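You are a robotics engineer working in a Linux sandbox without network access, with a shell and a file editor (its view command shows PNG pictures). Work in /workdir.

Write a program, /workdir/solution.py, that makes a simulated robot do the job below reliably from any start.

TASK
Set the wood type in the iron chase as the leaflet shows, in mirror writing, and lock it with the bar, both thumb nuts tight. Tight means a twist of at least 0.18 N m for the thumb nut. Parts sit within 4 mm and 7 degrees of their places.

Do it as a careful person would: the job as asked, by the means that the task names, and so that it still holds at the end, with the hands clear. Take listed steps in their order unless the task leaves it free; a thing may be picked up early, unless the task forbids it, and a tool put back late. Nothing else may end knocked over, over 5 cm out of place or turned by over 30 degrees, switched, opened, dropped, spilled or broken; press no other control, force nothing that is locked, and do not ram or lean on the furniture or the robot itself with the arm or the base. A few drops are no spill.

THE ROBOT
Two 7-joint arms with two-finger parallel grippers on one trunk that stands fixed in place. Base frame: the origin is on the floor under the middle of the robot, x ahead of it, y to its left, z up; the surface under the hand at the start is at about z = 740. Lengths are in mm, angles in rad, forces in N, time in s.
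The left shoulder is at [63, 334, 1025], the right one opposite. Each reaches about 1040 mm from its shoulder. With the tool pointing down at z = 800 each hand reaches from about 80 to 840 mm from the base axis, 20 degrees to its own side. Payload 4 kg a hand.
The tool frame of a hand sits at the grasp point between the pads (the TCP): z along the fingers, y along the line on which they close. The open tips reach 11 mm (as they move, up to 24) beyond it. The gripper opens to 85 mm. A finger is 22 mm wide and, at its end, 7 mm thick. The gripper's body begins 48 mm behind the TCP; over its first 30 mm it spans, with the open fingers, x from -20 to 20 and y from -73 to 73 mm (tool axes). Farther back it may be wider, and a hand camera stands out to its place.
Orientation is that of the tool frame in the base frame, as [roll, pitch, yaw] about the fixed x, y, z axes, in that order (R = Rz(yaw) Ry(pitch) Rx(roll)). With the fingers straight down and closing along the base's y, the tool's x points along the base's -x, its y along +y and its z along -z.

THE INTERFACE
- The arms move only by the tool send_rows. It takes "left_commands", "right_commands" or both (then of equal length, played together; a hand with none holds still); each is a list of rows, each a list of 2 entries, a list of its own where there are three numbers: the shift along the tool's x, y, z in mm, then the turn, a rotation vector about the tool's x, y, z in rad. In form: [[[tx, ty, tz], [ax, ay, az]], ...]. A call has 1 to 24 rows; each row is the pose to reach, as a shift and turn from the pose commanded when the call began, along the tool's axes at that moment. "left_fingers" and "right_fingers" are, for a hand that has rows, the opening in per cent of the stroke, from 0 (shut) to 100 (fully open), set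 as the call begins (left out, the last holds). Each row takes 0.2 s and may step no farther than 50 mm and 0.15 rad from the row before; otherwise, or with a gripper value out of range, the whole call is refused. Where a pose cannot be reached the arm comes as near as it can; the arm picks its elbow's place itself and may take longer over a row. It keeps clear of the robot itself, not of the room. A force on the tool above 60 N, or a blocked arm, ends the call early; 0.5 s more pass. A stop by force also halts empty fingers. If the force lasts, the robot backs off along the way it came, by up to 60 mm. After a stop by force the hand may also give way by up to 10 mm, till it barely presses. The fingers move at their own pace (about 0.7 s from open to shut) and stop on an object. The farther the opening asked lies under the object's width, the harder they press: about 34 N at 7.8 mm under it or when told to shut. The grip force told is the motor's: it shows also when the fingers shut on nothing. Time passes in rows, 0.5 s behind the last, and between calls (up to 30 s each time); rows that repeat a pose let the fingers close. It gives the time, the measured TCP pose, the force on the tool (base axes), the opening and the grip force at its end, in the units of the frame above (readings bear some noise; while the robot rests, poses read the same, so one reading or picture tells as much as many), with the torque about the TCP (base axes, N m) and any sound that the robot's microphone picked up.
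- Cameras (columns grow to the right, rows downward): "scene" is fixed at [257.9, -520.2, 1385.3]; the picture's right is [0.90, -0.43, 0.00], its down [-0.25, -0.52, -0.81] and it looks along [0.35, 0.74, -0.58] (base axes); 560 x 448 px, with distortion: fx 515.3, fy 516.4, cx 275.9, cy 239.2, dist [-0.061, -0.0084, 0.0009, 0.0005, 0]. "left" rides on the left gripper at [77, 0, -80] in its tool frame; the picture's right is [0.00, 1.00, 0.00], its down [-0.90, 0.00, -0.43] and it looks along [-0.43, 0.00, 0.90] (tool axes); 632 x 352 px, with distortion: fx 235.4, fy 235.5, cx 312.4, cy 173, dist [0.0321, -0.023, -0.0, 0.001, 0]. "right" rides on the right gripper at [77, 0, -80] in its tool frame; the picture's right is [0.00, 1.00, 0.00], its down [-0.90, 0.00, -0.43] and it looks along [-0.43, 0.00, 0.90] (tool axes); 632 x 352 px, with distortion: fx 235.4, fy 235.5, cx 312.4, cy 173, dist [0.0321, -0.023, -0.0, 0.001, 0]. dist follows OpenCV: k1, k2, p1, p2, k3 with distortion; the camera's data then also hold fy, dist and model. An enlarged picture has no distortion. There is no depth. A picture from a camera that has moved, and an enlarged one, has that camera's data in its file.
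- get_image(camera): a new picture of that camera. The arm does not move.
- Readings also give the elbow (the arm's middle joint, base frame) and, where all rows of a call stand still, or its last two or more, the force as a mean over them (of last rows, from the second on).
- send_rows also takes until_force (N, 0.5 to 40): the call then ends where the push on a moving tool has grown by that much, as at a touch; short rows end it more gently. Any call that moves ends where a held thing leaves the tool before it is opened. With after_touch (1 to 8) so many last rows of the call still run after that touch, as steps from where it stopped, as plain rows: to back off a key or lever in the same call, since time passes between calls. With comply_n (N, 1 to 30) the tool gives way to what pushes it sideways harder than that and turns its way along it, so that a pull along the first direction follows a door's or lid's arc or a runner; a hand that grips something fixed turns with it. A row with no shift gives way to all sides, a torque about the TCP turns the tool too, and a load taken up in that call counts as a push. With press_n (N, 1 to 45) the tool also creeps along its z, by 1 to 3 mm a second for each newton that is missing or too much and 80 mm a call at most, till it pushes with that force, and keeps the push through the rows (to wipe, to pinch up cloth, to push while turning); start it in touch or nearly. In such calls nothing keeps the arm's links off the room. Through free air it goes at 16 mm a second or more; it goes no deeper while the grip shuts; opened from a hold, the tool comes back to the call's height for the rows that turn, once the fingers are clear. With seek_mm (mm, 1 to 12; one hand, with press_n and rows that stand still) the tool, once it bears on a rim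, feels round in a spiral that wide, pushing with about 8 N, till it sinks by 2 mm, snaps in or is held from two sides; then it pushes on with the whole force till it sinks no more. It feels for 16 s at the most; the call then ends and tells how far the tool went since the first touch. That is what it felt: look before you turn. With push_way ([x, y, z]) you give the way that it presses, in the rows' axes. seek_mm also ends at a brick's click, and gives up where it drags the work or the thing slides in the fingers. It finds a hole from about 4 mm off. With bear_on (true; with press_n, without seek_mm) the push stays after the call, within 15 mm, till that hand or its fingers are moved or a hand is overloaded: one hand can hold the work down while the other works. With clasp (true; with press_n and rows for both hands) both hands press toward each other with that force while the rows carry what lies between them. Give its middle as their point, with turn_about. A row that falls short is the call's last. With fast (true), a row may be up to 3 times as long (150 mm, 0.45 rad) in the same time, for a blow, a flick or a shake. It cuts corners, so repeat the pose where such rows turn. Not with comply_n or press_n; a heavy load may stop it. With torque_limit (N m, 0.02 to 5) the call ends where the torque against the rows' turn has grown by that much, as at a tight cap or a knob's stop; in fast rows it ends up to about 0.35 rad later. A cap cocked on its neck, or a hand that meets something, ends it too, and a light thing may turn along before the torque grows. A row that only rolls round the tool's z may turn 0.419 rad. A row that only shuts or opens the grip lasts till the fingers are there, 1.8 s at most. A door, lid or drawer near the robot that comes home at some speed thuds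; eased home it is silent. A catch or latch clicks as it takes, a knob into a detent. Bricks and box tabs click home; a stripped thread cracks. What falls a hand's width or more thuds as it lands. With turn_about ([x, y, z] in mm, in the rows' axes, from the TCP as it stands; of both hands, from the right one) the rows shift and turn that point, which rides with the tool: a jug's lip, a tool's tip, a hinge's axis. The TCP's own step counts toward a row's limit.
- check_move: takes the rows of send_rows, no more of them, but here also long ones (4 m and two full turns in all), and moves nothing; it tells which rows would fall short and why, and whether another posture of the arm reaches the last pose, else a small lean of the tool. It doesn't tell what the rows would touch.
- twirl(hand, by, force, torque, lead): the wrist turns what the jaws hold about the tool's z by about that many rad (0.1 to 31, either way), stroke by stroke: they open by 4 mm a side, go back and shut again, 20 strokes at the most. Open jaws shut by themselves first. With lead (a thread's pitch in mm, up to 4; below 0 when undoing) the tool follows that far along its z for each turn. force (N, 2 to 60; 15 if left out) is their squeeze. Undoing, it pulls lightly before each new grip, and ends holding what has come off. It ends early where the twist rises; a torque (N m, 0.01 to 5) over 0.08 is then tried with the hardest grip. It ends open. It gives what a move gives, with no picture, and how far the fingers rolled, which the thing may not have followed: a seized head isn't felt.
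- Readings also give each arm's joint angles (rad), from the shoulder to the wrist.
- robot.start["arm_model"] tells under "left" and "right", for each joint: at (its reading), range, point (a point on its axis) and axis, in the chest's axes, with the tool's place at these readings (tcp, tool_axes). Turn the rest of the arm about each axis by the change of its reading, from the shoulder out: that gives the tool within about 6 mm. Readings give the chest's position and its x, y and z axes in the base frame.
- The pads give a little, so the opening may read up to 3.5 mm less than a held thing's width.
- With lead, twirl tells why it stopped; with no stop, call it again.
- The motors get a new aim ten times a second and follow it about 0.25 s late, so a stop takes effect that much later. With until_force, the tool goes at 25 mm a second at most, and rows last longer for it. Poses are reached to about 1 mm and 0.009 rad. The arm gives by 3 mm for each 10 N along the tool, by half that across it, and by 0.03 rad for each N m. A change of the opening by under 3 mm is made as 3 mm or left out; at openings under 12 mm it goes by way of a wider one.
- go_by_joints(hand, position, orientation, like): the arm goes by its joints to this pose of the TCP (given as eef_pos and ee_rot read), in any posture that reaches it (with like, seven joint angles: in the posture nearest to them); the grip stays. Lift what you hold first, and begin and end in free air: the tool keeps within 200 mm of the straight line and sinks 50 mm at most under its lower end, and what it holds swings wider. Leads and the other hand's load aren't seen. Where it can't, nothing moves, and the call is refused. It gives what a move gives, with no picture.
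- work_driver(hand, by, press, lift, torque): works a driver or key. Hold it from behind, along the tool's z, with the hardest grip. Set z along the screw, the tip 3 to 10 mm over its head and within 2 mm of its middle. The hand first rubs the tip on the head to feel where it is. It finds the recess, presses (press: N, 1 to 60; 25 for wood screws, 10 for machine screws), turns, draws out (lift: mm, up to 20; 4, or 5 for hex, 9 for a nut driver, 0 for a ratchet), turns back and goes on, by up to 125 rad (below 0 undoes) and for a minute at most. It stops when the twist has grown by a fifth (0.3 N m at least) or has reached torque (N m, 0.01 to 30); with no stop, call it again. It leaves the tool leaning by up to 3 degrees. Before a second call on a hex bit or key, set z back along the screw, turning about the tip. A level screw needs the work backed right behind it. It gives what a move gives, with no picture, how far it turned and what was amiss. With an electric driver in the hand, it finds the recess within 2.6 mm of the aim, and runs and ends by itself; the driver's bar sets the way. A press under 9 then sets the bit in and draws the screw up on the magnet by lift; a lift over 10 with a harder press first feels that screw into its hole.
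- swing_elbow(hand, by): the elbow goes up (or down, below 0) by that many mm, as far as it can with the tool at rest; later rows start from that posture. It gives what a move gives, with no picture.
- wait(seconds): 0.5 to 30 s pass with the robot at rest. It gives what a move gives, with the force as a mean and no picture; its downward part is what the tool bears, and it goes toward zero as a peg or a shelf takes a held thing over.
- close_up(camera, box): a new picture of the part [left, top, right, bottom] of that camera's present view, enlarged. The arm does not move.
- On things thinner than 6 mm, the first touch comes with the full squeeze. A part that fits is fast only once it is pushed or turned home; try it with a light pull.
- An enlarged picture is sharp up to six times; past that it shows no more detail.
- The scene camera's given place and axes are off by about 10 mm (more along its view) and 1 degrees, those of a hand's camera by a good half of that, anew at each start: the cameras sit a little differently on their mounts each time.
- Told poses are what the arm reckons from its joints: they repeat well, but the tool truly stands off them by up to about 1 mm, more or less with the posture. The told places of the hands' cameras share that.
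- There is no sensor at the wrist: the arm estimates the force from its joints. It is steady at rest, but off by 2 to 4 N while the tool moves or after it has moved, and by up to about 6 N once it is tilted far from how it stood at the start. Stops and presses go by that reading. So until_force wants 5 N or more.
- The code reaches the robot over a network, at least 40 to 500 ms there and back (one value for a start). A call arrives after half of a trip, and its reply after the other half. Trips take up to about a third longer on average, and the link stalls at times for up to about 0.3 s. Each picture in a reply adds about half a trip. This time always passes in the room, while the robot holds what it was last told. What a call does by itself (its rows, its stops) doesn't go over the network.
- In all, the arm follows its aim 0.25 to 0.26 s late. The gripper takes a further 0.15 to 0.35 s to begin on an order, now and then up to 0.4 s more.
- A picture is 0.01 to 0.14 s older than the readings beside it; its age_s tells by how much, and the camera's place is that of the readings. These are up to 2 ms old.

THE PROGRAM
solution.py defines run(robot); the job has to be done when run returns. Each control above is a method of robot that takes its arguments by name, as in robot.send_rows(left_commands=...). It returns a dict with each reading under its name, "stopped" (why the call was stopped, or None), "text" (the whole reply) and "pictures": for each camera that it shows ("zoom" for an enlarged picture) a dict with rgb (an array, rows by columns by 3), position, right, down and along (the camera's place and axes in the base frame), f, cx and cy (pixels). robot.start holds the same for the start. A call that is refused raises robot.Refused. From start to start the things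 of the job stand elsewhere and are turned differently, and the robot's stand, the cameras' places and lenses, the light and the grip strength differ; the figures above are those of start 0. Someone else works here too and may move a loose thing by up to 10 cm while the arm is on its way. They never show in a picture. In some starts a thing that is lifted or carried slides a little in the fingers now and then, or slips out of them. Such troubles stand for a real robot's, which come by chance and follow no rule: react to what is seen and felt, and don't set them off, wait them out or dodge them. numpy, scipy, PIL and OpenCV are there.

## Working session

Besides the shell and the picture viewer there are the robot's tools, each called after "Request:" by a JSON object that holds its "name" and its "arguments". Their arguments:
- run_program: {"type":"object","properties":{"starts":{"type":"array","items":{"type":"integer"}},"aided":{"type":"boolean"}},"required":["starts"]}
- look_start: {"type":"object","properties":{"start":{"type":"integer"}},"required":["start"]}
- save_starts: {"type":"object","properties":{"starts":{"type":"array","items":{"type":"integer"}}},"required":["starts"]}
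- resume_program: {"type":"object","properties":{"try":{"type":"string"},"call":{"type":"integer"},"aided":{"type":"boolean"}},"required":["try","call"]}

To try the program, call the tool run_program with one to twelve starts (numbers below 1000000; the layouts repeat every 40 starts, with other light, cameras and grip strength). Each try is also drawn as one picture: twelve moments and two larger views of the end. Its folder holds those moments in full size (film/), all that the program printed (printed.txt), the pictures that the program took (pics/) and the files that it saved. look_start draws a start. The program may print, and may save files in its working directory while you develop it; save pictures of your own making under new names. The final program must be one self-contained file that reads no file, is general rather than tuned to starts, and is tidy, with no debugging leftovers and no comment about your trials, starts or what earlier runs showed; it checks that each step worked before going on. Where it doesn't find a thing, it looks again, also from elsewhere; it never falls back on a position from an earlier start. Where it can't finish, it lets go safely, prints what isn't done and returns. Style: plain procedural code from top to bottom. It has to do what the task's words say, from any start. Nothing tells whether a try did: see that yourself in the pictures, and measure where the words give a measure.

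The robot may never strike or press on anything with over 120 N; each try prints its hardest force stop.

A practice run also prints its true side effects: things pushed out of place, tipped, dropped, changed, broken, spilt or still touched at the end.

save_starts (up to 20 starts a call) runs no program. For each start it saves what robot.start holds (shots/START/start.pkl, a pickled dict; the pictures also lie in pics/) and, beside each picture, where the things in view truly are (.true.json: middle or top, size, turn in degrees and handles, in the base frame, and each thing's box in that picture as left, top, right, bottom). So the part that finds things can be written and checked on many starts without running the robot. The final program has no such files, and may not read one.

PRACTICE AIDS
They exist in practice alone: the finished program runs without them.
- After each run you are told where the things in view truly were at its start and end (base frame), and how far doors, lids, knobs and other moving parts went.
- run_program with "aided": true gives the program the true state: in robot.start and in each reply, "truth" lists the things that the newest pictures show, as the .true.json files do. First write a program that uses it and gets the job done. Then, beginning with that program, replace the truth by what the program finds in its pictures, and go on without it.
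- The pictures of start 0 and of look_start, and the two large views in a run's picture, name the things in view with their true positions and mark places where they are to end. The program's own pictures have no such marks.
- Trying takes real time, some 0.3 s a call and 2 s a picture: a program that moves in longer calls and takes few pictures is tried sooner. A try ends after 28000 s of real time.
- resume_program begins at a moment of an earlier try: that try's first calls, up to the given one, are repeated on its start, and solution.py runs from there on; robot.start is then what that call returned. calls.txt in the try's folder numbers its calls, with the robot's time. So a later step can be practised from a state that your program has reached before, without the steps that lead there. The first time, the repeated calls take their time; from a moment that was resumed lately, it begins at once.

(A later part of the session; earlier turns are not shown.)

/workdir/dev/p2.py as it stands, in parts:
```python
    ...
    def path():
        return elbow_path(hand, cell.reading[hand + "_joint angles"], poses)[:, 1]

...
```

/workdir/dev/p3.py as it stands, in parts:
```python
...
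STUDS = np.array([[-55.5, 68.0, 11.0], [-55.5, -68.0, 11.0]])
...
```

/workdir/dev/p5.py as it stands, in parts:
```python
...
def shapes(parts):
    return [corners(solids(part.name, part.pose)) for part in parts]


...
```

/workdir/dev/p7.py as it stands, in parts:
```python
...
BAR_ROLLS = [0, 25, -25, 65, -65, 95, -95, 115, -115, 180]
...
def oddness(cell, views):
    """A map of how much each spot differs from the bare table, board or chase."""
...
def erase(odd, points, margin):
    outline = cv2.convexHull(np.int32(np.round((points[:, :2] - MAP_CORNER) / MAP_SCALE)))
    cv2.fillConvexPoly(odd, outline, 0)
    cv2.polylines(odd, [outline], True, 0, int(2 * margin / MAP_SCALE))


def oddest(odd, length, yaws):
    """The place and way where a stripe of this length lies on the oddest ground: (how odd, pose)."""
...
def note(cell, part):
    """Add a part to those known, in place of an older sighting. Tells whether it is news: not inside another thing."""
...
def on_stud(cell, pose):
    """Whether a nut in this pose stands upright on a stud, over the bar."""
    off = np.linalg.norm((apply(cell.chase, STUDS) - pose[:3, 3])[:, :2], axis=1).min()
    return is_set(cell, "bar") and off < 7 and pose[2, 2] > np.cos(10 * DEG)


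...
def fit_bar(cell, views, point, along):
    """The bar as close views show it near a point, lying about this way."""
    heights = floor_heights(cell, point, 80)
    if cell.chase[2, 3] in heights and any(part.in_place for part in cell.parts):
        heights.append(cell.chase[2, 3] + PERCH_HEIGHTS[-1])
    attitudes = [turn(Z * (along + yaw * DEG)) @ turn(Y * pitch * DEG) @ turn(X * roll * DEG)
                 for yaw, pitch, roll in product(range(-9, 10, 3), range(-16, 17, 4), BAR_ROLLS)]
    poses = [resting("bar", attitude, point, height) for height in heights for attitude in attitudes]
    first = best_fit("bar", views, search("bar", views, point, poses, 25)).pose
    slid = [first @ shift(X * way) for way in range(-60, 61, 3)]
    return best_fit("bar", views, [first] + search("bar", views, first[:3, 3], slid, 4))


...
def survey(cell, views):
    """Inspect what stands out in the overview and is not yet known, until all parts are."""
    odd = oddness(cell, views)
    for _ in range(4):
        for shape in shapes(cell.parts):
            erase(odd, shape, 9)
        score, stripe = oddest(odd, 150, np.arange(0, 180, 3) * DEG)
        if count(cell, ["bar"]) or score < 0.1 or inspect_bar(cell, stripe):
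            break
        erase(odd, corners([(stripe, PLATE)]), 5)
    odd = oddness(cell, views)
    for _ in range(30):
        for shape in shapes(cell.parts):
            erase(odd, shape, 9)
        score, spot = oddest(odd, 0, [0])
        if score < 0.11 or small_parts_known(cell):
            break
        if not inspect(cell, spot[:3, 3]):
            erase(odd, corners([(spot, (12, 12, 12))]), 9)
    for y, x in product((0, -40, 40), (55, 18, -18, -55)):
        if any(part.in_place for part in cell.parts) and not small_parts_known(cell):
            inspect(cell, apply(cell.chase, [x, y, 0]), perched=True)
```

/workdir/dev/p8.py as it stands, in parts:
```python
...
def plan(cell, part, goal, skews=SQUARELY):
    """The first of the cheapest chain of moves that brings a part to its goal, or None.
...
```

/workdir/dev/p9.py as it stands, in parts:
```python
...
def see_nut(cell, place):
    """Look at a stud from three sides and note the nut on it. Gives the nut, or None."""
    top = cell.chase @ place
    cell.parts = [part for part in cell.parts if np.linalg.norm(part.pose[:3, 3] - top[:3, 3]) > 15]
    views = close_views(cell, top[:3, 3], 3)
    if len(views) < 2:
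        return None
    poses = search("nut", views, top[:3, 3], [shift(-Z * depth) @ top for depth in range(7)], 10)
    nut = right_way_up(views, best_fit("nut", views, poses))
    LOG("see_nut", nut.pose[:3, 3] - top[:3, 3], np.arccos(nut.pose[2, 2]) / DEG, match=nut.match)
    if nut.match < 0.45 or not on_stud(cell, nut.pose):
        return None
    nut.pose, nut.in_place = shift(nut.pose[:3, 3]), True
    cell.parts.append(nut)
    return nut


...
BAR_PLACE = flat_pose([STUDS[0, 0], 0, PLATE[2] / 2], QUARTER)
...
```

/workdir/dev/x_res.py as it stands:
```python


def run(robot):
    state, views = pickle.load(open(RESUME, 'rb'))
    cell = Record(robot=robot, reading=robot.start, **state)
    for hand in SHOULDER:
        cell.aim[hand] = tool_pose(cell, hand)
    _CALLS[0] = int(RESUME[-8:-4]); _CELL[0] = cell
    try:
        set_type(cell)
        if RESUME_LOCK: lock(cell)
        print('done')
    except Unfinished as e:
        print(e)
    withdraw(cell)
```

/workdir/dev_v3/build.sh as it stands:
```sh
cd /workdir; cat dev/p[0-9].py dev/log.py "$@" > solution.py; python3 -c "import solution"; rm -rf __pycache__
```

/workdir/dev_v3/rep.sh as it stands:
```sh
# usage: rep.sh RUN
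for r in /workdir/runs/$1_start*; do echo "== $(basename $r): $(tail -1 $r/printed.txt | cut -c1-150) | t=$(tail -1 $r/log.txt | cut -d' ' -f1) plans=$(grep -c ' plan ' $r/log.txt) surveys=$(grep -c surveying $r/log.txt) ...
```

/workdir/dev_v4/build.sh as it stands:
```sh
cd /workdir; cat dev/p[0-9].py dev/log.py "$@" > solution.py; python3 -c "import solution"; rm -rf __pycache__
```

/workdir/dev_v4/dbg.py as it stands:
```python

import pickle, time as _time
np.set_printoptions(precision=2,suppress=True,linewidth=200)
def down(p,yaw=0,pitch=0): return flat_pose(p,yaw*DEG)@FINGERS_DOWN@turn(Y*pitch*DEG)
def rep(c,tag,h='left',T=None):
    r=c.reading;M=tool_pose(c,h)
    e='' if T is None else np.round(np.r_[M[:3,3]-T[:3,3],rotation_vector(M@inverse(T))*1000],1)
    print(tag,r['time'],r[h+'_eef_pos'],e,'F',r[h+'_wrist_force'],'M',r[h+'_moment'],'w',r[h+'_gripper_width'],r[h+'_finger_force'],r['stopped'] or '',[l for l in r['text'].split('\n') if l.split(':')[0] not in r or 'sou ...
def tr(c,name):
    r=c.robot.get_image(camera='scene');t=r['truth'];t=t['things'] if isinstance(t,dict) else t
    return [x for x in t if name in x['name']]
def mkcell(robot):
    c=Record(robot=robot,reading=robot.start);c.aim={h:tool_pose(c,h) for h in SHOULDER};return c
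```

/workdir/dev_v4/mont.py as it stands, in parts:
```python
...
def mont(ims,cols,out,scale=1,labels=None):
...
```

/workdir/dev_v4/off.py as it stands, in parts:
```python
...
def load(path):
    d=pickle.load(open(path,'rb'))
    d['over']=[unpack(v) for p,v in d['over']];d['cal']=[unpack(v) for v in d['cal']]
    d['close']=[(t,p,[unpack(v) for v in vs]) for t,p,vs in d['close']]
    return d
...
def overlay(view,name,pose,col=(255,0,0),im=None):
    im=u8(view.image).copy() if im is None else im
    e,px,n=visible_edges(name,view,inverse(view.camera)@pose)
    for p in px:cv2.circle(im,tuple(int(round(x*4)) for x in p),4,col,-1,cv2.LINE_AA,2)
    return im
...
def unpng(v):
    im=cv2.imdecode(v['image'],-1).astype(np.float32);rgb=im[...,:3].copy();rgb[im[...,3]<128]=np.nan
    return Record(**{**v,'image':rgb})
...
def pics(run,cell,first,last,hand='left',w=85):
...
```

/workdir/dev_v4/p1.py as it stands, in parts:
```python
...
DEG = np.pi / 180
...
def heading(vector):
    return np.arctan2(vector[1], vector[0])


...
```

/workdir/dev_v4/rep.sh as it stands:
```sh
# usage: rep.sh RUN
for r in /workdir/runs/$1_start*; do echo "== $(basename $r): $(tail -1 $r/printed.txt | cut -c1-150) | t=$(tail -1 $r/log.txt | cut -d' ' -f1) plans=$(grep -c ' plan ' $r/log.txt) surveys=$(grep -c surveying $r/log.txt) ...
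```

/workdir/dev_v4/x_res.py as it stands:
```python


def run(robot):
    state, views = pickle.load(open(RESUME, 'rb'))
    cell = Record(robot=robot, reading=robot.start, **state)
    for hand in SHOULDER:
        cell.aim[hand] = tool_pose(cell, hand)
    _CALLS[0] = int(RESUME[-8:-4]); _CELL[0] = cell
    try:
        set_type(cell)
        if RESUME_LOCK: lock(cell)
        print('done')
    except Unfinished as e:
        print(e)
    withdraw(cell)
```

Request:
{"name": "run_program", "arguments": {"starts": [95,96,97,98,99,100,101,102]}}

```text
start 95: the program ran to its end; ended at 1692 s after 841 calls; force stops 0; side effects: none; picture: runs/047_start95/film.png
truly, at the start (base frame, mm): iron chase middle [702.0, 73.0, 763.0], turned 89.0 degrees; letter t block middle [573.0, 32.0, 761.0], turned -96.0 degrees; letter h block middle [697.0, -108.0, 761.0], turned 74.0 degrees; letter a block middle [522.0, 318.0, 752.0], turned 77.0 degrees; letter n block middle [403.0, -33.0, 752.0], turned -127.0 degrees; letter k block middle [653.0, -38.0, 761.0], turned -4.0 degrees; red leaf block middle [745.0, 369.0, 752.0], turned -62.0 degrees; letter y block middle [482.0, -43.0, 761.0], turned -136.0 degrees; letter o block middle [519.0, 12.0, 761.0], turned -177.0 degrees; letter u block middle [584.0, 322.0, 752.0], turned 46.0 degrees; green leaf block middle [555.0, 259.0, 761.0], turned 50.0 degrees; locking bar middle [398.0, 94.0, 754.0], turned -29.0 degrees; thumb nut middle [662.0, 238.0, 757.0], turned -74.0 degrees; thumb nut middle [494.0, 120.0, 757.0], turned 94.0 degrees; steel washer middle [530.0, -501.0, 760.0], turned -90.0 degrees; steel washer middle [530.0, -449.0, 760.0], turned -90.0 degrees
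truly, at the end (base frame, mm): iron chase middle [702.0, 72.0, 763.0], turned 89.0 degrees; letter t block middle [680.0, 131.0, 769.0], turned 89.0 degrees; letter h block middle [679.0, 110.0, 769.0], turned 89.0 degrees; letter a block middle [678.0, 87.0, 769.0], turned 89.0 degrees; letter n block middle [678.0, 63.0, 769.0], turned 89.0 degrees; letter k block middle [678.0, 41.0, 769.0], turned 89.0 degrees; red leaf block middle [727.0, 128.0, 769.0], turned 89.0 degrees; letter y block middle [727.0, 105.0, 769.0], turned 89.0 degrees; letter o block middle [726.0, 84.0, 769.0], turned -91.0 degrees; letter u block middle [726.0, 64.0, 769.0], turned 89.0 degrees; green leaf block middle [726.0, 42.0, 769.0], turned 88.0 degrees; locking bar middle [702.0, 17.0, 772.0], turned 89.0 degrees; thumb nut middle [633.0, 18.0, 780.0], turned -55.0 degrees; thumb nut middle [769.0, 15.0, 780.0], turned -17.0 degrees; wing nut middle [530.0, -392.0, 758.0], turned 0.0 degrees; yellow leaf blotter middle [527.0, -263.0, 763.0], turned -90.0 degrees
The type is set and locked, both thumb nuts tight.

start 96: the program ran to its end; ended at 2160 s after 1131 calls; force stops 0; side effects: none; picture: runs/047_start96/film.png
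truly, at the start (base frame, mm): iron chase middle [635.0, 60.0, 763.0], turned -90.0 degrees; letter t block middle [600.0, 213.0, 761.0], turned -142.0 degrees; letter h block middle [509.0, -87.0, 761.0], turned 3.0 degrees; letter a block middle [445.0, 232.0, 753.0], turned 89.0 degrees; letter n block middle [519.0, 70.0, 761.0], turned 170.0 degrees; letter k block middle [749.0, 24.0, 761.0], turned 28.0 degrees; red leaf block middle [506.0, 163.0, 761.0], turned 92.0 degrees; letter y block middle [793.0, 17.0, 752.0], turned -176.0 degrees; letter o block middle [760.0, -27.0, 761.0], turned 121.0 degrees; letter u block middle [751.0, 186.0, 761.0], turned 18.0 degrees; green leaf block middle [593.0, -64.0, 761.0], turned -171.0 degrees; locking bar middle [378.0, 74.0, 754.0], turned 173.0 degrees; thumb nut middle [582.0, 351.0, 748.0], turned 145.0 degrees; thumb nut middle [707.0, 183.0, 757.0], turned 37.0 degrees; yellow leaf blotter middle [527.0, -263.0, 763.0], turned -90.0 degrees; blue project board middle [625.0, 60.0, 744.0], turned -90.0 degrees
truly, at the end (base frame, mm): iron chase middle [634.0, 60.0, 763.0], turned -90.0 degrees; letter t block middle [658.0, 2.0, 769.0], turned -90.0 degrees; letter h block middle [658.0, 23.0, 769.0], turned 90.0 degrees; letter a block middle [658.0, 46.0, 769.0], turned -90.0 degrees; letter n block middle [658.0, 70.0, 769.0], turned 90.0 degrees; letter k block middle [658.0, 92.0, 769.0], turned -90.0 degrees; red leaf block middle [610.0, 4.0, 769.0], turned -90.0 degrees; letter y block middle [610.0, 27.0, 769.0], turned -90.0 degrees; letter o block middle [610.0, 48.0, 769.0], turned -90.0 degrees; letter u block middle [610.0, 69.0, 769.0], turned -90.0 degrees; green leaf block middle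 [610.0, 91.0, 769.0], turned -90.0 degrees; locking bar middle [634.0, 116.0, 772.0], turned -90.0 degrees; thumb nut middle [566.0, 116.0, 780.0], turned 135.0 degrees; thumb nut middle [702.0, 116.0, 780.0], turned 54.0 degrees; wing nut middle [530.0, -392.0, 758.0], turned 0.0 degrees; yellow leaf blotter middle [527.0, -263.0, 763.0], turned -90.0 degrees
The type is set and locked, both thumb nuts tight.

start 97: the program ran to its end; ended at 2344 s after 1278 calls; force stops 0; side effects: none; picture: runs/047_start97/film.png
truly, at the start (base frame, mm): iron chase middle [635.0, 60.0, 763.0], turned -90.0 degrees; letter t block middle [554.0, 211.0, 761.0], turned -84.0 degrees; letter h block middle [804.0, -37.0, 751.0], turned -10.0 degrees; letter a block middle [740.0, 319.0, 752.0], turned 162.0 degrees; letter n block middle [445.0, -124.0, 751.0], turned 123.0 degrees; letter k block middle [439.0, 4.0, 752.0], turned -42.0 degrees; red leaf block middle [496.0, 225.0, 761.0], turned 83.0 degrees; letter y block middle [563.0, -126.0, 761.0], turned 32.0 degrees; letter o block middle [610.0, -113.0, 761.0], turned -44.0 degrees; letter u block middle [630.0, 346.0, 752.0], turned 39.0 degrees; green leaf block middle [789.0, 45.0, 756.0], turned -124.0 degrees; locking bar middle [416.0, 140.0, 754.0], turned 89.0 degrees; thumb nut middle [411.0, -111.0, 748.0], turned 123.0 degrees; thumb nut middle [658.0, -131.0, 757.0], turned 107.0 degrees; steel washer middle [530.0, -501.0, 760.0], turned -90.0 degrees; steel washer middle [530.0, -449.0, 760.0], turned -90.0 degrees
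truly, at the end (base frame, mm): iron chase middle [635.0, 60.0, 763.0], turned -90.0 degrees; letter t block middle [660.0, 2.0, 769.0], turned -90.0 degrees; letter h block middle [660.0, 23.0, 769.0], turned 90.0 degrees; letter a block middle [660.0, 46.0, 769.0], turned -90.0 degrees; letter n block middle [660.0, 70.0, 769.0], turned -90.0 degrees; letter k block middle [660.0, 92.0, 769.0], turned -91.0 degrees; red leaf block middle [612.0, 4.0, 769.0], turned -90.0 degrees; letter y block middle [611.0, 27.0, 769.0], turned -90.0 degrees; letter o block middle [612.0, 48.0, 769.0], turned -90.0 degrees; letter u block middle [612.0, 68.0, 769.0], turned -90.0 degrees; green leaf block middle [611.0, 90.0, 769.0], turned -90.0 degrees; locking bar middle [636.0, 116.0, 772.0], turned 90.0 degrees; thumb nut middle [568.0, 116.0, 780.0], turned -127.0 degrees; thumb nut middle [704.0, 115.0, 780.0], turned 101.0 degrees; wing nut middle [530.0, -392.0, 758.0], turned 0.0 degrees; yellow leaf blotter middle [527.0, -263.0, 763.0], turned -90.0 degrees
The type is set and locked, both thumb nuts tight.

start 98: the program ran to its end; ended at 2705 s after 1288 calls; force stops 0; side effects: none; picture: runs/047_start98/film.png
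truly, at the start (base frame, mm): iron chase middle [635.0, 60.0, 763.0], turned -90.0 degrees; letter t block middle [503.0, 240.0, 761.0], turned -143.0 degrees; letter h block middle [751.0, 111.0, 761.0], turned 1.0 degrees; letter a block middle [756.0, 275.0, 761.0], turned 107.0 degrees; letter n block middle [725.0, -110.0, 761.0], turned -67.0 degrees; letter k block middle [618.0, 349.0, 752.0], turned -71.0 degrees; red leaf block middle [623.0, 242.0, 761.0], turned 180.0 degrees; letter y block middle [554.0, -72.0, 761.0], turned 108.0 degrees; letter o block middle [803.0, 228.0, 753.0], turned 118.0 degrees; letter u block middle [670.0, 368.0, 752.0], turned 157.0 degrees; green leaf block middle [488.0, -5.0, 761.0], turned 78.0 degrees; locking bar middle [503.0, 108.0, 763.0], turned -175.0 degrees; thumb nut middle [762.0, -33.0, 757.0], turned 135.0 degrees; thumb nut middle [754.0, 64.0, 757.0], turned -176.0 degrees; yellow leaf blotter middle [527.0, -263.0, 763.0], turned -90.0 degrees; press lid middle [625.0, -263.0, 767.0], turned -90.0 degrees
truly, at the end (base frame, mm): iron chase middle [636.0, 60.0, 763.0], turned -90.0 degrees; letter t block middle [660.0, 2.0, 769.0], turned -90.0 degrees; letter h block middle [660.0, 23.0, 769.0], turned 90.0 degrees; letter a block middle [660.0, 46.0, 769.0], turned -90.0 degrees; letter n block middle [660.0, 70.0, 769.0], turned 90.0 degrees; letter k block middle [660.0, 92.0, 769.0], turned -90.0 degrees; red leaf block middle [612.0, 4.0, 769.0], turned -90.0 degrees; letter y block middle [612.0, 27.0, 769.0], turned -90.0 degrees; letter o block middle [612.0, 48.0, 769.0], turned -90.0 degrees; letter u block middle [612.0, 69.0, 769.0], turned -90.0 degrees; green leaf block middle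 [612.0, 91.0, 769.0], turned -90.0 degrees; locking bar middle [637.0, 116.0, 772.0], turned -90.0 degrees; thumb nut middle [704.0, 116.0, 780.0], turned 96.0 degrees; thumb nut middle [568.0, 116.0, 780.0], turned 85.0 degrees; wing nut middle [530.0, -392.0, 758.0], turned 0.0 degrees; yellow leaf blotter middle [527.0, -263.0, 763.0], turned -90.0 degrees
The type is set and locked, both thumb nuts tight.

start 99: the program ran to its end; ended at 1910 s after 909 calls; force stops 0; side effects: none; picture: runs/047_start99/film.png
truly, at the start (base frame, mm): iron chase middle [635.0, 60.0, 763.0], turned -90.0 degrees; letter t block middle [733.0, 265.0, 761.0], turned -91.0 degrees; letter h block middle [774.0, 56.0, 761.0], turned -161.0 degrees; letter a block middle [682.0, 324.0, 752.0], turned 159.0 degrees; letter n block middle [796.0, -22.0, 751.0], turned -124.0 degrees; letter k block middle [745.0, 352.0, 752.0], turned 51.0 degrees; red leaf block middle [585.0, 205.0, 761.0], turned -143.0 degrees; letter y block middle [402.0, 76.0, 752.0], turned -28.0 degrees; letter o block middle [541.0, -96.0, 761.0], turned -82.0 degrees; letter u block middle [714.0, 182.0, 761.0], turned 126.0 degrees; green leaf block middle [724.0, -100.0, 761.0], turned -13.0 degrees; locking bar middle [507.0, 60.0, 763.0], turned 0.0 degrees; thumb nut middle [585.0, 318.0, 748.0], turned 55.0 degrees; thumb nut middle [410.0, 153.0, 748.0], turned 4.0 degrees; yellow leaf blotter middle [527.0, -263.0, 763.0], turned -90.0 degrees; blue project board middle [625.0, 60.0, 744.0], turned -90.0 degrees
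truly, at the end (base frame, mm): iron chase middle [633.0, 60.0, 763.0], turned -90.0 degrees; letter t block middle [657.0, 2.0, 769.0], turned -90.0 degrees; letter h block middle [658.0, 23.0, 769.0], turned 90.0 degrees; letter a block middle [657.0, 46.0, 769.0], turned -90.0 degrees; letter n block middle [657.0, 70.0, 769.0], turned 90.0 degrees; letter k block middle [657.0, 92.0, 769.0], turned -90.0 degrees; red leaf block middle [609.0, 4.0, 769.0], turned -90.0 degrees; letter y block middle [609.0, 27.0, 769.0], turned -90.0 degrees; letter o block middle [610.0, 48.0, 769.0], turned -90.0 degrees; letter u block middle [610.0, 68.0, 769.0], turned -90.0 degrees; green leaf block middle [609.0, 90.0, 769.0], turned -90.0 degrees; locking bar middle [633.0, 115.0, 772.0], turned -90.0 degrees; thumb nut middle [701.0, 116.0, 780.0], turned -37.0 degrees; thumb nut middle [565.0, 116.0, 780.0], turned -111.0 degrees; wing nut middle [530.0, -392.0, 758.0], turned 0.0 degrees; yellow leaf blotter middle [527.0, -263.0, 763.0], turned -90.0 degrees
The type is set and locked, both thumb nuts tight.

start 100: the program ran to its end; ended at 1691 s after 934 calls; force stops 0; side effects: none; picture: runs/047_start100/film.png
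truly, at the start (base frame, mm): iron chase middle [635.0, 60.0, 763.0], turned -90.0 degrees; letter t block middle [767.0, 60.0, 761.0], turned 73.0 degrees; letter h block middle [598.0, -132.0, 761.0], turned 145.0 degrees; letter a block middle [577.0, 357.0, 752.0], turned -130.0 degrees; letter n block middle [755.0, -56.0, 761.0], turned 112.0 degrees; letter k block middle [638.0, 336.0, 752.0], turned -64.0 degrees; red leaf block middle [629.0, 197.0, 761.0], turned -10.0 degrees; letter y block middle [561.0, -75.0, 761.0], turned -95.0 degrees; letter o block middle [459.0, -45.0, 756.0], turned 127.0 degrees; letter u block middle [798.0, 145.0, 750.0], turned -1.0 degrees; green leaf block middle [441.0, 133.0, 752.0], turned 57.0 degrees; locking bar middle [510.0, 82.0, 763.0], turned -179.0 degrees; thumb nut middle [403.0, 60.0, 748.0], turned 39.0 degrees; thumb nut middle [583.0, 203.0, 757.0], turned 110.0 degrees; yellow leaf blotter middle [527.0, -263.0, 763.0], turned -90.0 degrees; press lid middle [625.0, -263.0, 767.0], turned -90.0 degrees
truly, at the end (base frame, mm): iron chase middle [635.0, 60.0, 763.0], turned -90.0 degrees; letter t block middle [658.0, 1.0, 769.0], turned -90.0 degrees; letter h block middle [659.0, 22.0, 769.0], turned 90.0 degrees; letter a block middle [659.0, 45.0, 769.0], turned -90.0 degrees; letter n block middle [659.0, 69.0, 769.0], turned 90.0 degrees; letter k block middle [659.0, 91.0, 769.0], turned -90.0 degrees; red leaf block middle [611.0, 3.0, 769.0], turned -90.0 degrees; letter y block middle [611.0, 26.0, 769.0], turned -90.0 degrees; letter o block middle [611.0, 47.0, 769.0], turned -90.0 degrees; letter u block middle [611.0, 68.0, 769.0], turned -90.0 degrees; green leaf block middle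 [611.0, 90.0, 769.0], turned -90.0 degrees; locking bar middle [635.0, 115.0, 772.0], turned -90.0 degrees; thumb nut middle [567.0, 115.0, 780.0], turned -67.0 degrees; thumb nut middle [703.0, 115.0, 780.0], turned 2.0 degrees; wing nut middle [530.0, -392.0, 758.0], turned 0.0 degrees; yellow leaf blotter middle [527.0, -263.0, 763.0], turned -90.0 degrees
The type is set and locked, both thumb nuts tight.

start 101: the program ran to its end; ended at 851 s after 520 calls; force stops 0; side effects: none; picture: runs/047_start101/film.png
truly, at the start (base frame, mm): iron chase middle [635.0, 60.0, 763.0], turned -90.0 degrees; letter t block middle [411.0, 189.0, 752.0], turned 63.0 degrees; letter h block middle [508.0, -83.0, 761.0], turned -149.0 degrees; letter a block middle [630.0, 351.0, 752.0], turned 136.0 degrees; letter n block middle [492.0, -7.0, 761.0], turned 141.0 degrees; letter k block middle [758.0, 195.0, 761.0], turned 162.0 degrees; red leaf block middle [477.0, 279.0, 761.0], turned -65.0 degrees; letter y block middle [600.0, -76.0, 761.0], turned 18.0 degrees; letter o block middle [424.0, -8.0, 752.0], turned -39.0 degrees; letter u block middle [721.0, 334.0, 752.0], turned 62.0 degrees; green leaf block middle [768.0, 151.0, 761.0], turned -17.0 degrees; locking bar middle [456.0, 101.0, 760.0], turned 127.0 degrees; thumb nut middle [759.0, 275.0, 757.0], turned -5.0 degrees; thumb nut middle [789.0, 88.0, 752.0], turned 91.0 degrees; blue project board middle [625.0, 60.0, 744.0], turned -90.0 degrees; yellow leaf blotter middle [527.0, -263.0, 763.0], turned -90.0 degrees
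truly, at the end (base frame, mm): iron chase middle [635.0, 60.0, 763.0], turned -90.0 degrees; letter t block middle [658.0, 2.0, 769.0], turned -90.0 degrees; letter h block middle [658.0, 23.0, 769.0], turned -90.0 degrees; letter a block middle [658.0, 46.0, 769.0], turned -90.0 degrees; letter n block middle [659.0, 69.0, 769.0], turned 90.0 degrees; letter k block middle [658.0, 91.0, 769.0], turned -90.0 degrees; red leaf block middle [611.0, 4.0, 769.0], turned -90.0 degrees; letter y block middle [611.0, 26.0, 769.0], turned -90.0 degrees; letter o block middle [611.0, 48.0, 769.0], turned -90.0 degrees; letter u block middle [611.0, 68.0, 769.0], turned -90.0 degrees; green leaf block middle [611.0, 90.0, 769.0], turned -90.0 degrees; locking bar middle [546.0, 107.0, 785.0], turned 105.0 degrees; thumb nut middle [759.0, 275.0, 757.0], turned -5.0 degrees; thumb nut middle [789.0, 88.0, 752.0], turned 91.0 degrees; wing nut middle [530.0, -392.0, 758.0], turned 0.0 degrees; yellow leaf blotter middle [527.0, -263.0, 763.0], turned -90.0 degrees
Not finished: a part cannot be found: bar. Not set: bar. Nuts tight: 0 of 2.

start 102: the program ran to its end; ended at 1963 s after 1021 calls; force stops 0; side effects: none; picture: runs/047_start102/film.png
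truly, at the start (base frame, mm): iron chase middle [635.0, 60.0, 763.0], turned -90.0 degrees; letter t block middle [401.0, 161.0, 752.0], turned 63.0 degrees; letter h block middle [737.0, -129.0, 761.0], turned -48.0 degrees; letter a block middle [581.0, 221.0, 761.0], turned -50.0 degrees; letter n block middle [528.0, -90.0, 761.0], turned -99.0 degrees; letter k block middle [606.0, 314.0, 752.0], turned 71.0 degrees; red leaf block middle [636.0, 261.0, 761.0], turned 36.0 degrees; letter y block middle [366.0, 34.0, 752.0], turned -104.0 degrees; letter o block middle [757.0, 63.0, 761.0], turned 138.0 degrees; letter u block middle [714.0, 181.0, 761.0], turned -150.0 degrees; green leaf block middle [667.0, 193.0, 761.0], turned -97.0 degrees; locking bar middle [507.0, 60.0, 763.0], turned 0.0 degrees; thumb nut middle [479.0, 202.0, 757.0], turned -62.0 degrees; thumb nut middle [418.0, 32.0, 748.0], turned 2.0 degrees; yellow leaf blotter middle [527.0, -263.0, 763.0], turned -90.0 degrees; press lid middle [625.0, -263.0, 767.0], turned -90.0 degrees
truly, at the end (base frame, mm): iron chase middle [635.0, 60.0, 763.0], turned -90.0 degrees; letter t block middle [659.0, 2.0, 769.0], turned -90.0 degrees; letter h block middle [659.0, 23.0, 769.0], turned -90.0 degrees; letter a block middle [659.0, 46.0, 769.0], turned -90.0 degrees; letter n block middle [659.0, 69.0, 769.0], turned 90.0 degrees; letter k block middle [659.0, 91.0, 769.0], turned -90.0 degrees; red leaf block middle [611.0, 3.0, 769.0], turned -90.0 degrees; letter y block middle [611.0, 26.0, 769.0], turned -90.0 degrees; letter o block middle [611.0, 47.0, 769.0], turned 90.0 degrees; letter u block middle [611.0, 68.0, 769.0], turned -90.0 degrees; green leaf block middle [611.0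, 90.0, 769.0], turned -90.0 degrees; locking bar middle [635.0, 115.0, 772.0], turned 90.0 degrees; thumb nut middle [558.0, 124.0, 780.0], turned 45.0 degrees; thumb nut middle [703.0, 115.0, 785.0], turned -62.0 degrees; wing nut middle [530.0, -392.0, 758.0], turned 0.0 degrees; yellow leaf blotter middle [527.0, -263.0, 763.0], turned -90.0 degrees
Not finished: a part cannot be found: nut. Not set: none. Nuts tight: 0 of 2.
```

```bash
cd /workdir; tail -32 runs/047_start101/log.txt | cut -c1-140; echo; tail -75 runs/047_start102/log.txt | cut -c1-130; ls runs/047_start101 | grep survey; ls runs/047_start102 | grep survey
```

```text
680 chase [-0.44 -0.24  0.  ] -0.05 m0.92 #43
686 lower [-0.09 -0.69  0.22] [-0.4, 1.4, -0.3] None  
688 slide [1.47 0.29 0.91] [-1.8, 3.8, -0.4] None  
691 sits green leaf [0.64 0.41 1.79] [-0.02 -0.7   0.07] m0.76 #44
693 chase [-0.57  0.83  0.  ] -0.04 m0.78 #45
693 sits T [0. 0. 0.] [0. 0. 0.] m0.00 #46
693 sits H [ 0.15 -0.11  0.32] [-2.69  0.4   0.43] m0.70 #47
693 sits A [ 0.05 -0.12  0.72] [ 2.79 -0.48  0.2 ] m0.77 #48
693 sits N [-0.03 -0.17  0.61] [-2.84 -0.55 -0.13] m0.75 #49
693 sits K [ 0.26 -0.23  0.93] [ 2.59  0.16 -0.14] m0.79 #50
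693 sits Y [0.16 0.06 0.04] [-2.09 -0.83 -0.14] m0.65 #51
693 sits O [-0.18 -0.13  0.45] [ 2.44  0.64 -0.19] m0.77 #52
693 sits U [ 0.02 -0.58  0.14] [-2.59  0.68 -0.16] m0.72 #53
693 sits red leaf [0. 0. 0.] [0. 0. 0.] m0.00 #54
693 sits green leaf [ 0.63 -0.22  1.68] [-2.77 -0.36  0.31] m0.80 #55
695 chase [ 0.66 -0.5   0.  ] 0.01 m0.71 #56
695 sits T [-0.05 -0.34  0.34] [ 1.65 -1.09  0.66] m0.57 #57
695 sits H [0.04 0.25 0.3 ] [-1.86  0.88  0.45] m0.55 #58
695 sits Y [-0.41  0.43  0.62] [1.   0.55 0.38] m0.63 #59
695 sits red leaf [-0.21  0.21  0.36] [ 2.6  -0.54  0.59] m0.64 #60
702 chase [ 0.01 -0.54  0.  ] 0.02 m0.65 #61
702 sits red leaf [-0.28 -0.39  0.37] [-2.14 -0.56 -0.41] m0.58 #62
702 == set_part bar call 436  
702 plan bar bar [455.97 101.08 757.99] ('left', True, 3.0, 42.0, 0)  
706 pick bar left [ 0.11  0.09 -0.19] m0.61 #63
718 EVENT test drop at [633.3, 117.7, 850.0]  
744 surveying 465  
754 inspect_bar [550. 118. 758.] [548.11 111.18 773.58] 0.30  
785 surveying 489  
794 inspect_bar [550. 116. 758.] [548.16 110.56 774.34] 0.29  
825 surveying 513  
837 inspect_bar [548. 116. 758.] [548.08 110.65 774.44] 0.29  

1068 grip bar [-0.75  0.21  0.26] [-0.04 -0.43  0.01] m0.67 #66
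1085 inspect_bar [380. 285. 758.] [380.22 277.36 751.89] 0.73  
1085 note ('bar', array([380.2, 277.4, 751.9]), 0, 0.73) True  
1085 plan bar bar [380.22 277.36 751.89] ('left', True, 3.0, 42.0, 0)  
1093 pick bar left [-0.35  0.34 -0.2 ] m0.83 #67
1112 grip bar [0.5  0.34 0.06] [-0.45 -0.45  0.12] m0.62 #68
1112 chase [-0.13 -0.18  0.  ] 0.02 m0.68 #69
1117 lower [ 0.49 -0.19  1.43] [-2.1, 0.2, 2.1] None  
1121 sits bar [ 0.2  -0.05  0.53] [-2.74  0.14 -0.06] m0.64 #70
1121 == set_part nut call 649  
1121 plan nut nut [416.68  32.54 748.75] ('left', True, 2.6, 25.6, 0)  
1131 pick nut left [ 0.24  0.02 -0.09] m0.64 #71
1143 grip nut [0.07 0.1  0.26] [ 0.04  2.31 -0.  ] m0.88 #72
1143 chase [-0.39 -0.43  0.  ] 0.00 m0.92 #73
1147 lower [ 0.49 -0.44  3.19] [-0.8, 0.2, 5.7] None  
1152 start -0.10 24.30 [3.8, 0.2, -7.7]  
1157 sits nut [ 0.39  0.73 -0.83] [ 0.73  0.26 -0.04] m0.91 #74
1157 == set_part nut call 670  
1157 plan nut nut [478.19 201.87 757.55] ('left', True, 2.6, 25.6, 0)  
1164 pick nut left [ 0.29  0.01 -0.07] m0.75 #75
1176 EVENT test drop at [566.1, 115.2, 850.2]  
1181 bore 0.40 0.39  
1181 see_nut [-0.16 -0.61 -6.75] 2.91 m0.19 
1207 surveying 704  
1219 bore 0.85 0.39  
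1219 note ('nut', array([513.6, 165.1, 757.4]), 1, 0.77) True  
1219 plan nut nut [513.57 165.09 757.45] ('left', True, 2.7, 25.6, 0)  
1230 pick nut left [ 0.68  0.42 -0.15] m0.84 #76
1244 EVENT test drop at [566.5, 115.9, 849.8]  
1253 bore 0.92 0.34  
1253 see_nut [-8.45  7.91 -4.49] 0.58 m0.85 
1278 surveying 747  
1290 bore 0.63 0.07  
1290 identify 753 [824. 256. 750.] ('nut', 0.37166222893924433)  
1301 identify 759 [634.01   5.09 790.7 ] ('block', 0.496816325169012)  
1318 identify 765 [634.04  42.09 790.7 ] ('block', 0.4467553457054623)  
1335 identify 771 [634.07  78.09 790.7 ] ('block', 0.49116415358370985)  
1355 identify 778 [634.1  115.09 790.7 ] ('block', 0.484761293881903)  
1372 note ('red leaf', array([610.4,   3.7, 768.5]), 2, 0.67) False  
1380 identify 790 [594.04  42.13 790.7 ] ('block', 0.4212874193750255)  
1398 identify 796 [594.07  78.13 790.7 ] ('block', 0.4410726117696083)  
1416 identify 802 [594.1  115.13 790.7 ] ('block', 0.47065542325228793)  
1434 identify 808 [674.01   5.06 790.7 ] ('block', 0.44885779108419555)  
1450 identify 814 [674.04  42.06 790.7 ] ('block', 0.48692403681308877)  
1466 identify 820 [674.07  78.06 790.7 ] ('block', 0.5074255358892212)  
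1485 identify 826 [674.1  115.06 790.7 ] ('block', 0.48152796153562266)  
1525 surveying 846  
1536 bore 0.66 0.12  
1536 identify 852 [826. 256. 750.] ('nut', 0.37724187486257393)  
1547 identify 858 [634.01   5.09 790.7 ] ('block', 0.5032830871300709)  
1564 identify 864 [634.04  42.09 790.7 ] ('block', 0.43639390368681497)  
1578 identify 870 [634.07  78.09 790.7 ] ('block', 0.4523875250866629)  
1592 identify 876 [634.1  115.09 790.7 ] ('block', 0.5472322514241693)  
1606 note ('red leaf', array([610.3,   3.6, 768.4]), 1, 0.68) False  
1615 identify 888 [594.04  42.13 790.7 ] ('block', 0.39090168678659143)  
1631 identify 894 [594.07  78.13 790.7 ] ('block', 0.4547590947805695)  
1646 identify 900 [594.1  115.13 790.7 ] ('block', 0.51532264837444)  
1665 identify 906 [674.01   5.06 790.7 ] ('H', 0.4634539553515727)  
1683 identify 912 [674.04  42.06 790.7 ] ('block', 0.48902432909188875)  
1701 identify 918 [674.07  78.06 790.7 ] ('block', 0.5084680273847526)  
1718 identify 924 [674.1  115.06 790.7 ] ('block', 0.45512032944442304)  
1752 surveying 942  
1765 bore 0.51 0.21  
1765 identify 948 [844. 256. 750.] ('nut', 0.3615028462274861)  
1776 identify 954 [634.01   5.09 790.7 ] ('block', 0.5025499999160876)  
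1792 identify 960 [634.04  42.09 790.7 ] ('block', 0.4267023016831313)  
1808 identify 966 [634.07  78.09 790.7 ] ('block', 0.43249708369416184)  
1827 identify 972 [634.1  115.09 790.7 ] ('block', 0.5357283814556955)  
1860 identify 984 [594.04  42.13 790.7 ] ('block', 0.42697154514030616)  
1872 identify 990 [594.07  78.13 790.7 ] ('block', 0.46235013494399474)  
1889 identify 996 [594.1  115.13 790.7 ] ('block', 0.47522405376872995)  
1906 identify 1002 [674.01   5.06 790.7 ] ('block', 0.43839951065743754)  
1923 identify 1008 [674.04  42.06 790.7 ] ('A', 0.39371653111633964)  
1941 note ('N', array([658.3,  69.1, 768.2]), 1, 0.62) False  
1949 identify 1020 [674.1  115.06 790.7 ] ('block', 0.44750831193180096)  
survey0051.pkl
survey0288.pkl
survey0465.pkl
survey0489.pkl
survey0513.pkl
survey0050.pkl
survey0159.pkl
survey0253.pkl
survey0368.pkl
survey0437.pkl
survey0569.pkl
survey0704.pkl
survey0747.pkl
survey0846.pkl
survey0942.pkl
```

```bash
cd /workdir; export OMP_NUM_THREADS=1; sed -n '466,476p' runs/047_start101/calls.txt | cut -c1-60; cat > /tmp/a.py <<'E'
exec(open('/workdir/dev/off.py').read())
st,ov=pickle.load(open('/workdir/runs/047_start101/survey0465.pkl','rb'))
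cell=Record(**st)
vs=pics('047_start101',cell,466,473)
print([v.call for v in vs])
odd=oddness(cell,[unpng(v) for v in ov])
for shape in shapes(cell.parts): erase(odd,shape,9)
sc,stripe=oddest(odd,150,np.arange(0,180,3)*DEG);print(sc,stripe[:3,3],heading(stripe[:3,0])/DEG)
bar=fit_bar(cell,vs,np.r_[stripe[:2,3],758],heading(stripe[:3,0]))
np.set_printoptions(precision=2,suppress=True)
print(bar.match,bar.pose)
mont([overlay(v,'bar',bar.pose) for v in vs],2,'/workdir/pics/a.png',1)
E
python /tmp/a.py
```

```text
466 749.8 s send_rows
467 749.9 s close_up
468 752.1 s send_rows
469 752.3 s close_up
470 754.0 s send_rows
471 754.1 s close_up
472 766.7 s send_rows
473 766.8 s close_up
474 768.7 s send_rows
475 768.8 s close_up
476 770.8 s send_rows
[467, 469, 471, 473]
0.181244894862175 [550. 118. 755.] 24.0
0.3111147589842983 [[  0.92  -0.31  -0.26 547.8 ]
 [  0.27   0.95  -0.17 109.92]
 [  0.3    0.09   0.95 776.85]
 [  0.     0.     0.     1.  ]]
```

View /workdir/pics/a.png

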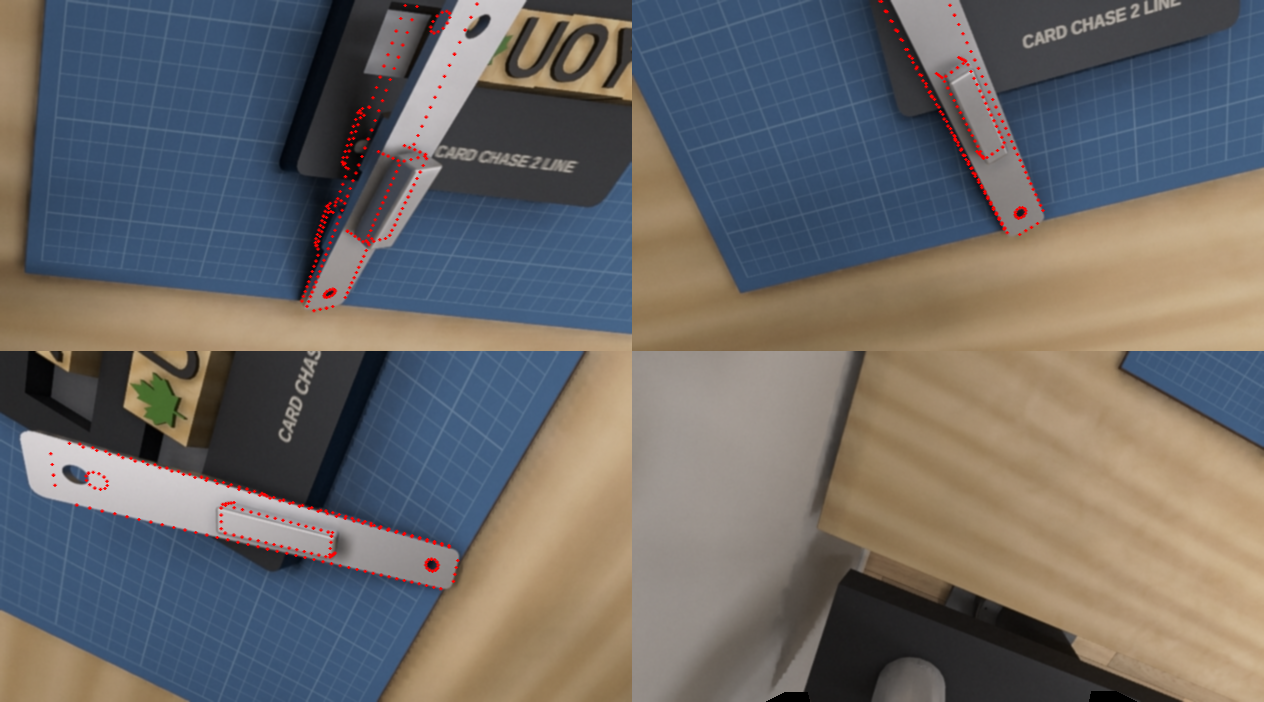

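```bash
cd /workdir; export OMP_NUM_THREADS=1; python - <<'E'
import sys; sys.path.insert(0,'/workdir/dev'); from ed import *
sub('p7',"product(range(-9, 10, 3), range(-16, 17, 4), BAR_ROLLS)","product(range(-12, 13, 3), range(-28, 29, 4), BAR_ROLLS)")
sub('p7','''    for y, x in product((0, -40, 40), (55, 18, -18, -55)):
''','''    for y, x in [*product((0, -40, 40), (55, 18, -18, -55)), *STUDS[:, 1::-1]]:
''')
sub('p9','''    if nut.match < 0.45 or not on_stud(cell, nut.pose):
        return None
''','''    if nut.match > 0.6 and not on_stud(cell, nut.pose):
        note(cell, nut)
    if nut.match < 0.45 or not on_stud(cell, nut.pose):
        return None
''')
E
sed -i 's/466,473/466,471/' /tmp/a.py; cat >> /tmp/a.py <<'E'
note(cell,bar);cell.tried=[]
j=plan(cell,bar,cell.chase@BAR_PLACE);print(j and (j.hand,j.final,j.cost,j.width))
E
time python /tmp/a.py
```

```text
[467, 469, 471]
0.181244894862175 [550. 118. 755.] 24.0
0.6696834261599091 [[  0.89  -0.25  -0.37 546.36]
 [  0.23   0.97  -0.1  107.31]
 [  0.38  -0.     0.92 782.75]
 [  0.     0.     0.     1.  ]]
('left', True, np.float64(3.44075016983177), np.float64(42.0))
real	0m20.844s
user	0m20.581s
sys	0m0.171s
```

```bash
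cd /workdir; cat > dev/x_cfg2.py <<'E'

RESUME = {'101': '/workdir/runs/047_start101/survey0465.pkl', '102': '/workdir/runs/047_start102/survey0747.pkl'}.get(_os.getcwd().partition('start')[2]); RESUME_LOCK = True
E
sh dev/build.sh dev/x_cfg2.py dev/x_res.py; sh dev/rep.sh 047 14 | grep -v "test drop"
```

```text
== 047_start100: The type is set and locked, both thumb nuts tight. | t=1685 plans=20 surveys=7 swings=0 maxelbow= 369.1
636 EVENT send_rows stopped in row 3 (left hand): the held thing left the tool; the commanded pose is now the measured one []  
843 EVENT send_rows stopped in row 1 (left hand): the held thing left the tool; the commanded pose is now the measured one []  
1045 EVENT send_rows stopped in row 4 (left hand): the held thing left the tool; the commanded pose is now the measured one []  
== 047_start101: Not finished: a part cannot be found: bar. Not set: bar. Nuts tight: 0 of 2. | t=837 plans=14 surveys=5 swings=4 maxelbow= 434.0
== 047_start102: Not finished: a part cannot be found: nut. Not set: none. Nuts tight: 0 of 2. | t=1949 plans=23 surveys=10 swings=7 maxelbow= 431.1
== 047_start95: The type is set and locked, both thumb nuts tight. | t=1684 plans=18 surveys=5 swings=1 maxelbow= 410.1
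== 047_start96: The type is set and locked, both thumb nuts tight. | t=2154 plans=28 surveys=6 swings=0 maxelbow= 382.0
== 047_start97: The type is set and locked, both thumb nuts tight. | t=2338 plans=36 surveys=11 swings=8 maxelbow= 427.2
1280 pick touched [-1.7, -2.3, 7.7] [-1.01 -1.81  6.29]  
1340 pick touched [-0.6, 1.9, 2.8] [-1.02  0.26  7.09]  
1398 pick touched [1.7, -0.6, 2.0] [-1.13  0.08  6.99]  
== 047_start98: The type is set and locked, both thumb nuts tight. | t=2698 plans=33 surveys=11 swings=5 maxelbow= 414.9
289 pick missed 0.00  
759 EVENT send_rows stopped in row 16 (left hand): the held thing left the tool; the commanded pose is now the measured one []  
908 EVENT send_rows stopped in row 5 (left hand): the held thing left the tool; the commanded pose is now the measured one []  
1893 EVENT send_rows stopped in row 4 (left hand): the held thing left the tool; the commanded pose is now the measured one []  
== 047_start99: The type is set and locked, both thumb nuts tight. | t=1902 plans=21 surveys=7 swings=4 maxelbow= 422.8
```

Request:
{"name": "resume_program", "arguments": {"try": "047_start101", "call": 465}}

```text
start 101: the program ran to its end; ended at 1507 s after 334 calls; force stops 0; side effects: none; picture: runs/048_start101/film.png
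truly, at the start (base frame, mm): iron chase middle [635.0, 60.0, 763.0], turned -90.0 degrees; letter t block middle [411.0, 189.0, 752.0], turned 63.0 degrees; letter h block middle [508.0, -83.0, 761.0], turned -149.0 degrees; letter a block middle [630.0, 351.0, 752.0], turned 136.0 degrees; letter n block middle [492.0, -7.0, 761.0], turned 141.0 degrees; letter k block middle [758.0, 195.0, 761.0], turned 162.0 degrees; red leaf block middle [477.0, 279.0, 761.0], turned -65.0 degrees; letter y block middle [600.0, -76.0, 761.0], turned 18.0 degrees; letter o block middle [424.0, -8.0, 752.0], turned -39.0 degrees; letter u block middle [721.0, 334.0, 752.0], turned 62.0 degrees; green leaf block middle [768.0, 151.0, 761.0], turned -17.0 degrees; locking bar middle [456.0, 101.0, 760.0], turned 127.0 degrees; thumb nut middle [759.0, 275.0, 757.0], turned -5.0 degrees; thumb nut middle [789.0, 88.0, 752.0], turned 91.0 degrees; blue project board middle [625.0, 60.0, 744.0], turned -90.0 degrees; yellow leaf blotter middle [527.0, -263.0, 763.0], turned -90.0 degrees
truly, at the end (base frame, mm): iron chase middle [635.0, 59.0, 763.0], turned -90.0 degrees; letter t block middle [658.0, 1.0, 769.0], turned -90.0 degrees; letter h block middle [658.0, 22.0, 769.0], turned -90.0 degrees; letter a block middle [658.0, 45.0, 769.0], turned -90.0 degrees; letter n block middle [659.0, 69.0, 769.0], turned 90.0 degrees; letter k block middle [658.0, 91.0, 769.0], turned -90.0 degrees; red leaf block middle [610.0, 3.0, 769.0], turned -90.0 degrees; letter y block middle [611.0, 26.0, 769.0], turned -90.0 degrees; letter o block middle [611.0, 47.0, 769.0], turned -90.0 degrees; letter u block middle [611.0, 68.0, 769.0], turned -90.0 degrees; green leaf block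 middle [611.0, 90.0, 769.0], turned -90.0 degrees; locking bar middle [636.0, 115.0, 772.0], turned 90.0 degrees; thumb nut middle [567.0, 115.0, 780.0], turned -118.0 degrees; thumb nut middle [703.0, 115.0, 780.0], turned 54.0 degrees; wing nut middle [530.0, -392.0, 758.0], turned 0.0 degrees; yellow leaf blotter middle [527.0, -263.0, 763.0], turned -90.0 degrees
done
```

Request:
{"name": "resume_program", "arguments": {"try": "047_start102", "call": 747}}

```text
start 102: the program ran to its end; ended at 1866 s after 231 calls; force stops 0; side effects: none; picture: runs/049_start102/film.png
truly, at the start (base frame, mm): iron chase middle [635.0, 60.0, 763.0], turned -90.0 degrees; letter t block middle [401.0, 161.0, 752.0], turned 63.0 degrees; letter h block middle [737.0, -129.0, 761.0], turned -48.0 degrees; letter a block middle [581.0, 221.0, 761.0], turned -50.0 degrees; letter n block middle [528.0, -90.0, 761.0], turned -99.0 degrees; letter k block middle [606.0, 314.0, 752.0], turned 71.0 degrees; red leaf block middle [636.0, 261.0, 761.0], turned 36.0 degrees; letter y block middle [366.0, 34.0, 752.0], turned -104.0 degrees; letter o block middle [757.0, 63.0, 761.0], turned 138.0 degrees; letter u block middle [714.0, 181.0, 761.0], turned -150.0 degrees; green leaf block middle [667.0, 193.0, 761.0], turned -97.0 degrees; locking bar middle [507.0, 60.0, 763.0], turned 0.0 degrees; thumb nut middle [479.0, 202.0, 757.0], turned -62.0 degrees; thumb nut middle [418.0, 32.0, 748.0], turned 2.0 degrees; yellow leaf blotter middle [527.0, -263.0, 763.0], turned -90.0 degrees; press lid middle [625.0, -263.0, 767.0], turned -90.0 degrees
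truly, at the end (base frame, mm): iron chase middle [635.0, 59.0, 763.0], turned -90.0 degrees; letter t block middle [659.0, 1.0, 769.0], turned -90.0 degrees; letter h block middle [659.0, 22.0, 769.0], turned -90.0 degrees; letter a block middle [659.0, 45.0, 769.0], turned -90.0 degrees; letter n block middle [659.0, 69.0, 769.0], turned 90.0 degrees; letter k block middle [658.0, 91.0, 769.0], turned -90.0 degrees; red leaf block middle [610.0, 3.0, 769.0], turned -90.0 degrees; letter y block middle [611.0, 26.0, 769.0], turned -90.0 degrees; letter o block middle [611.0, 47.0, 769.0], turned 90.0 degrees; letter u block middle [611.0, 68.0, 769.0], turned -90.0 degrees; green leaf block middle [611.0, 90.0, 769.0], turned -90.0 degrees; locking bar middle [635.0, 115.0, 772.0], turned 90.0 degrees; thumb nut middle [567.0, 115.0, 780.0], turned -19.0 degrees; thumb nut middle [703.0, 115.0, 780.0], turned -70.0 degrees; wing nut middle [530.0, -392.0, 758.0], turned 0.0 degrees; yellow leaf blotter middle [527.0, -263.0, 763.0], turned -90.0 degrees
done
```

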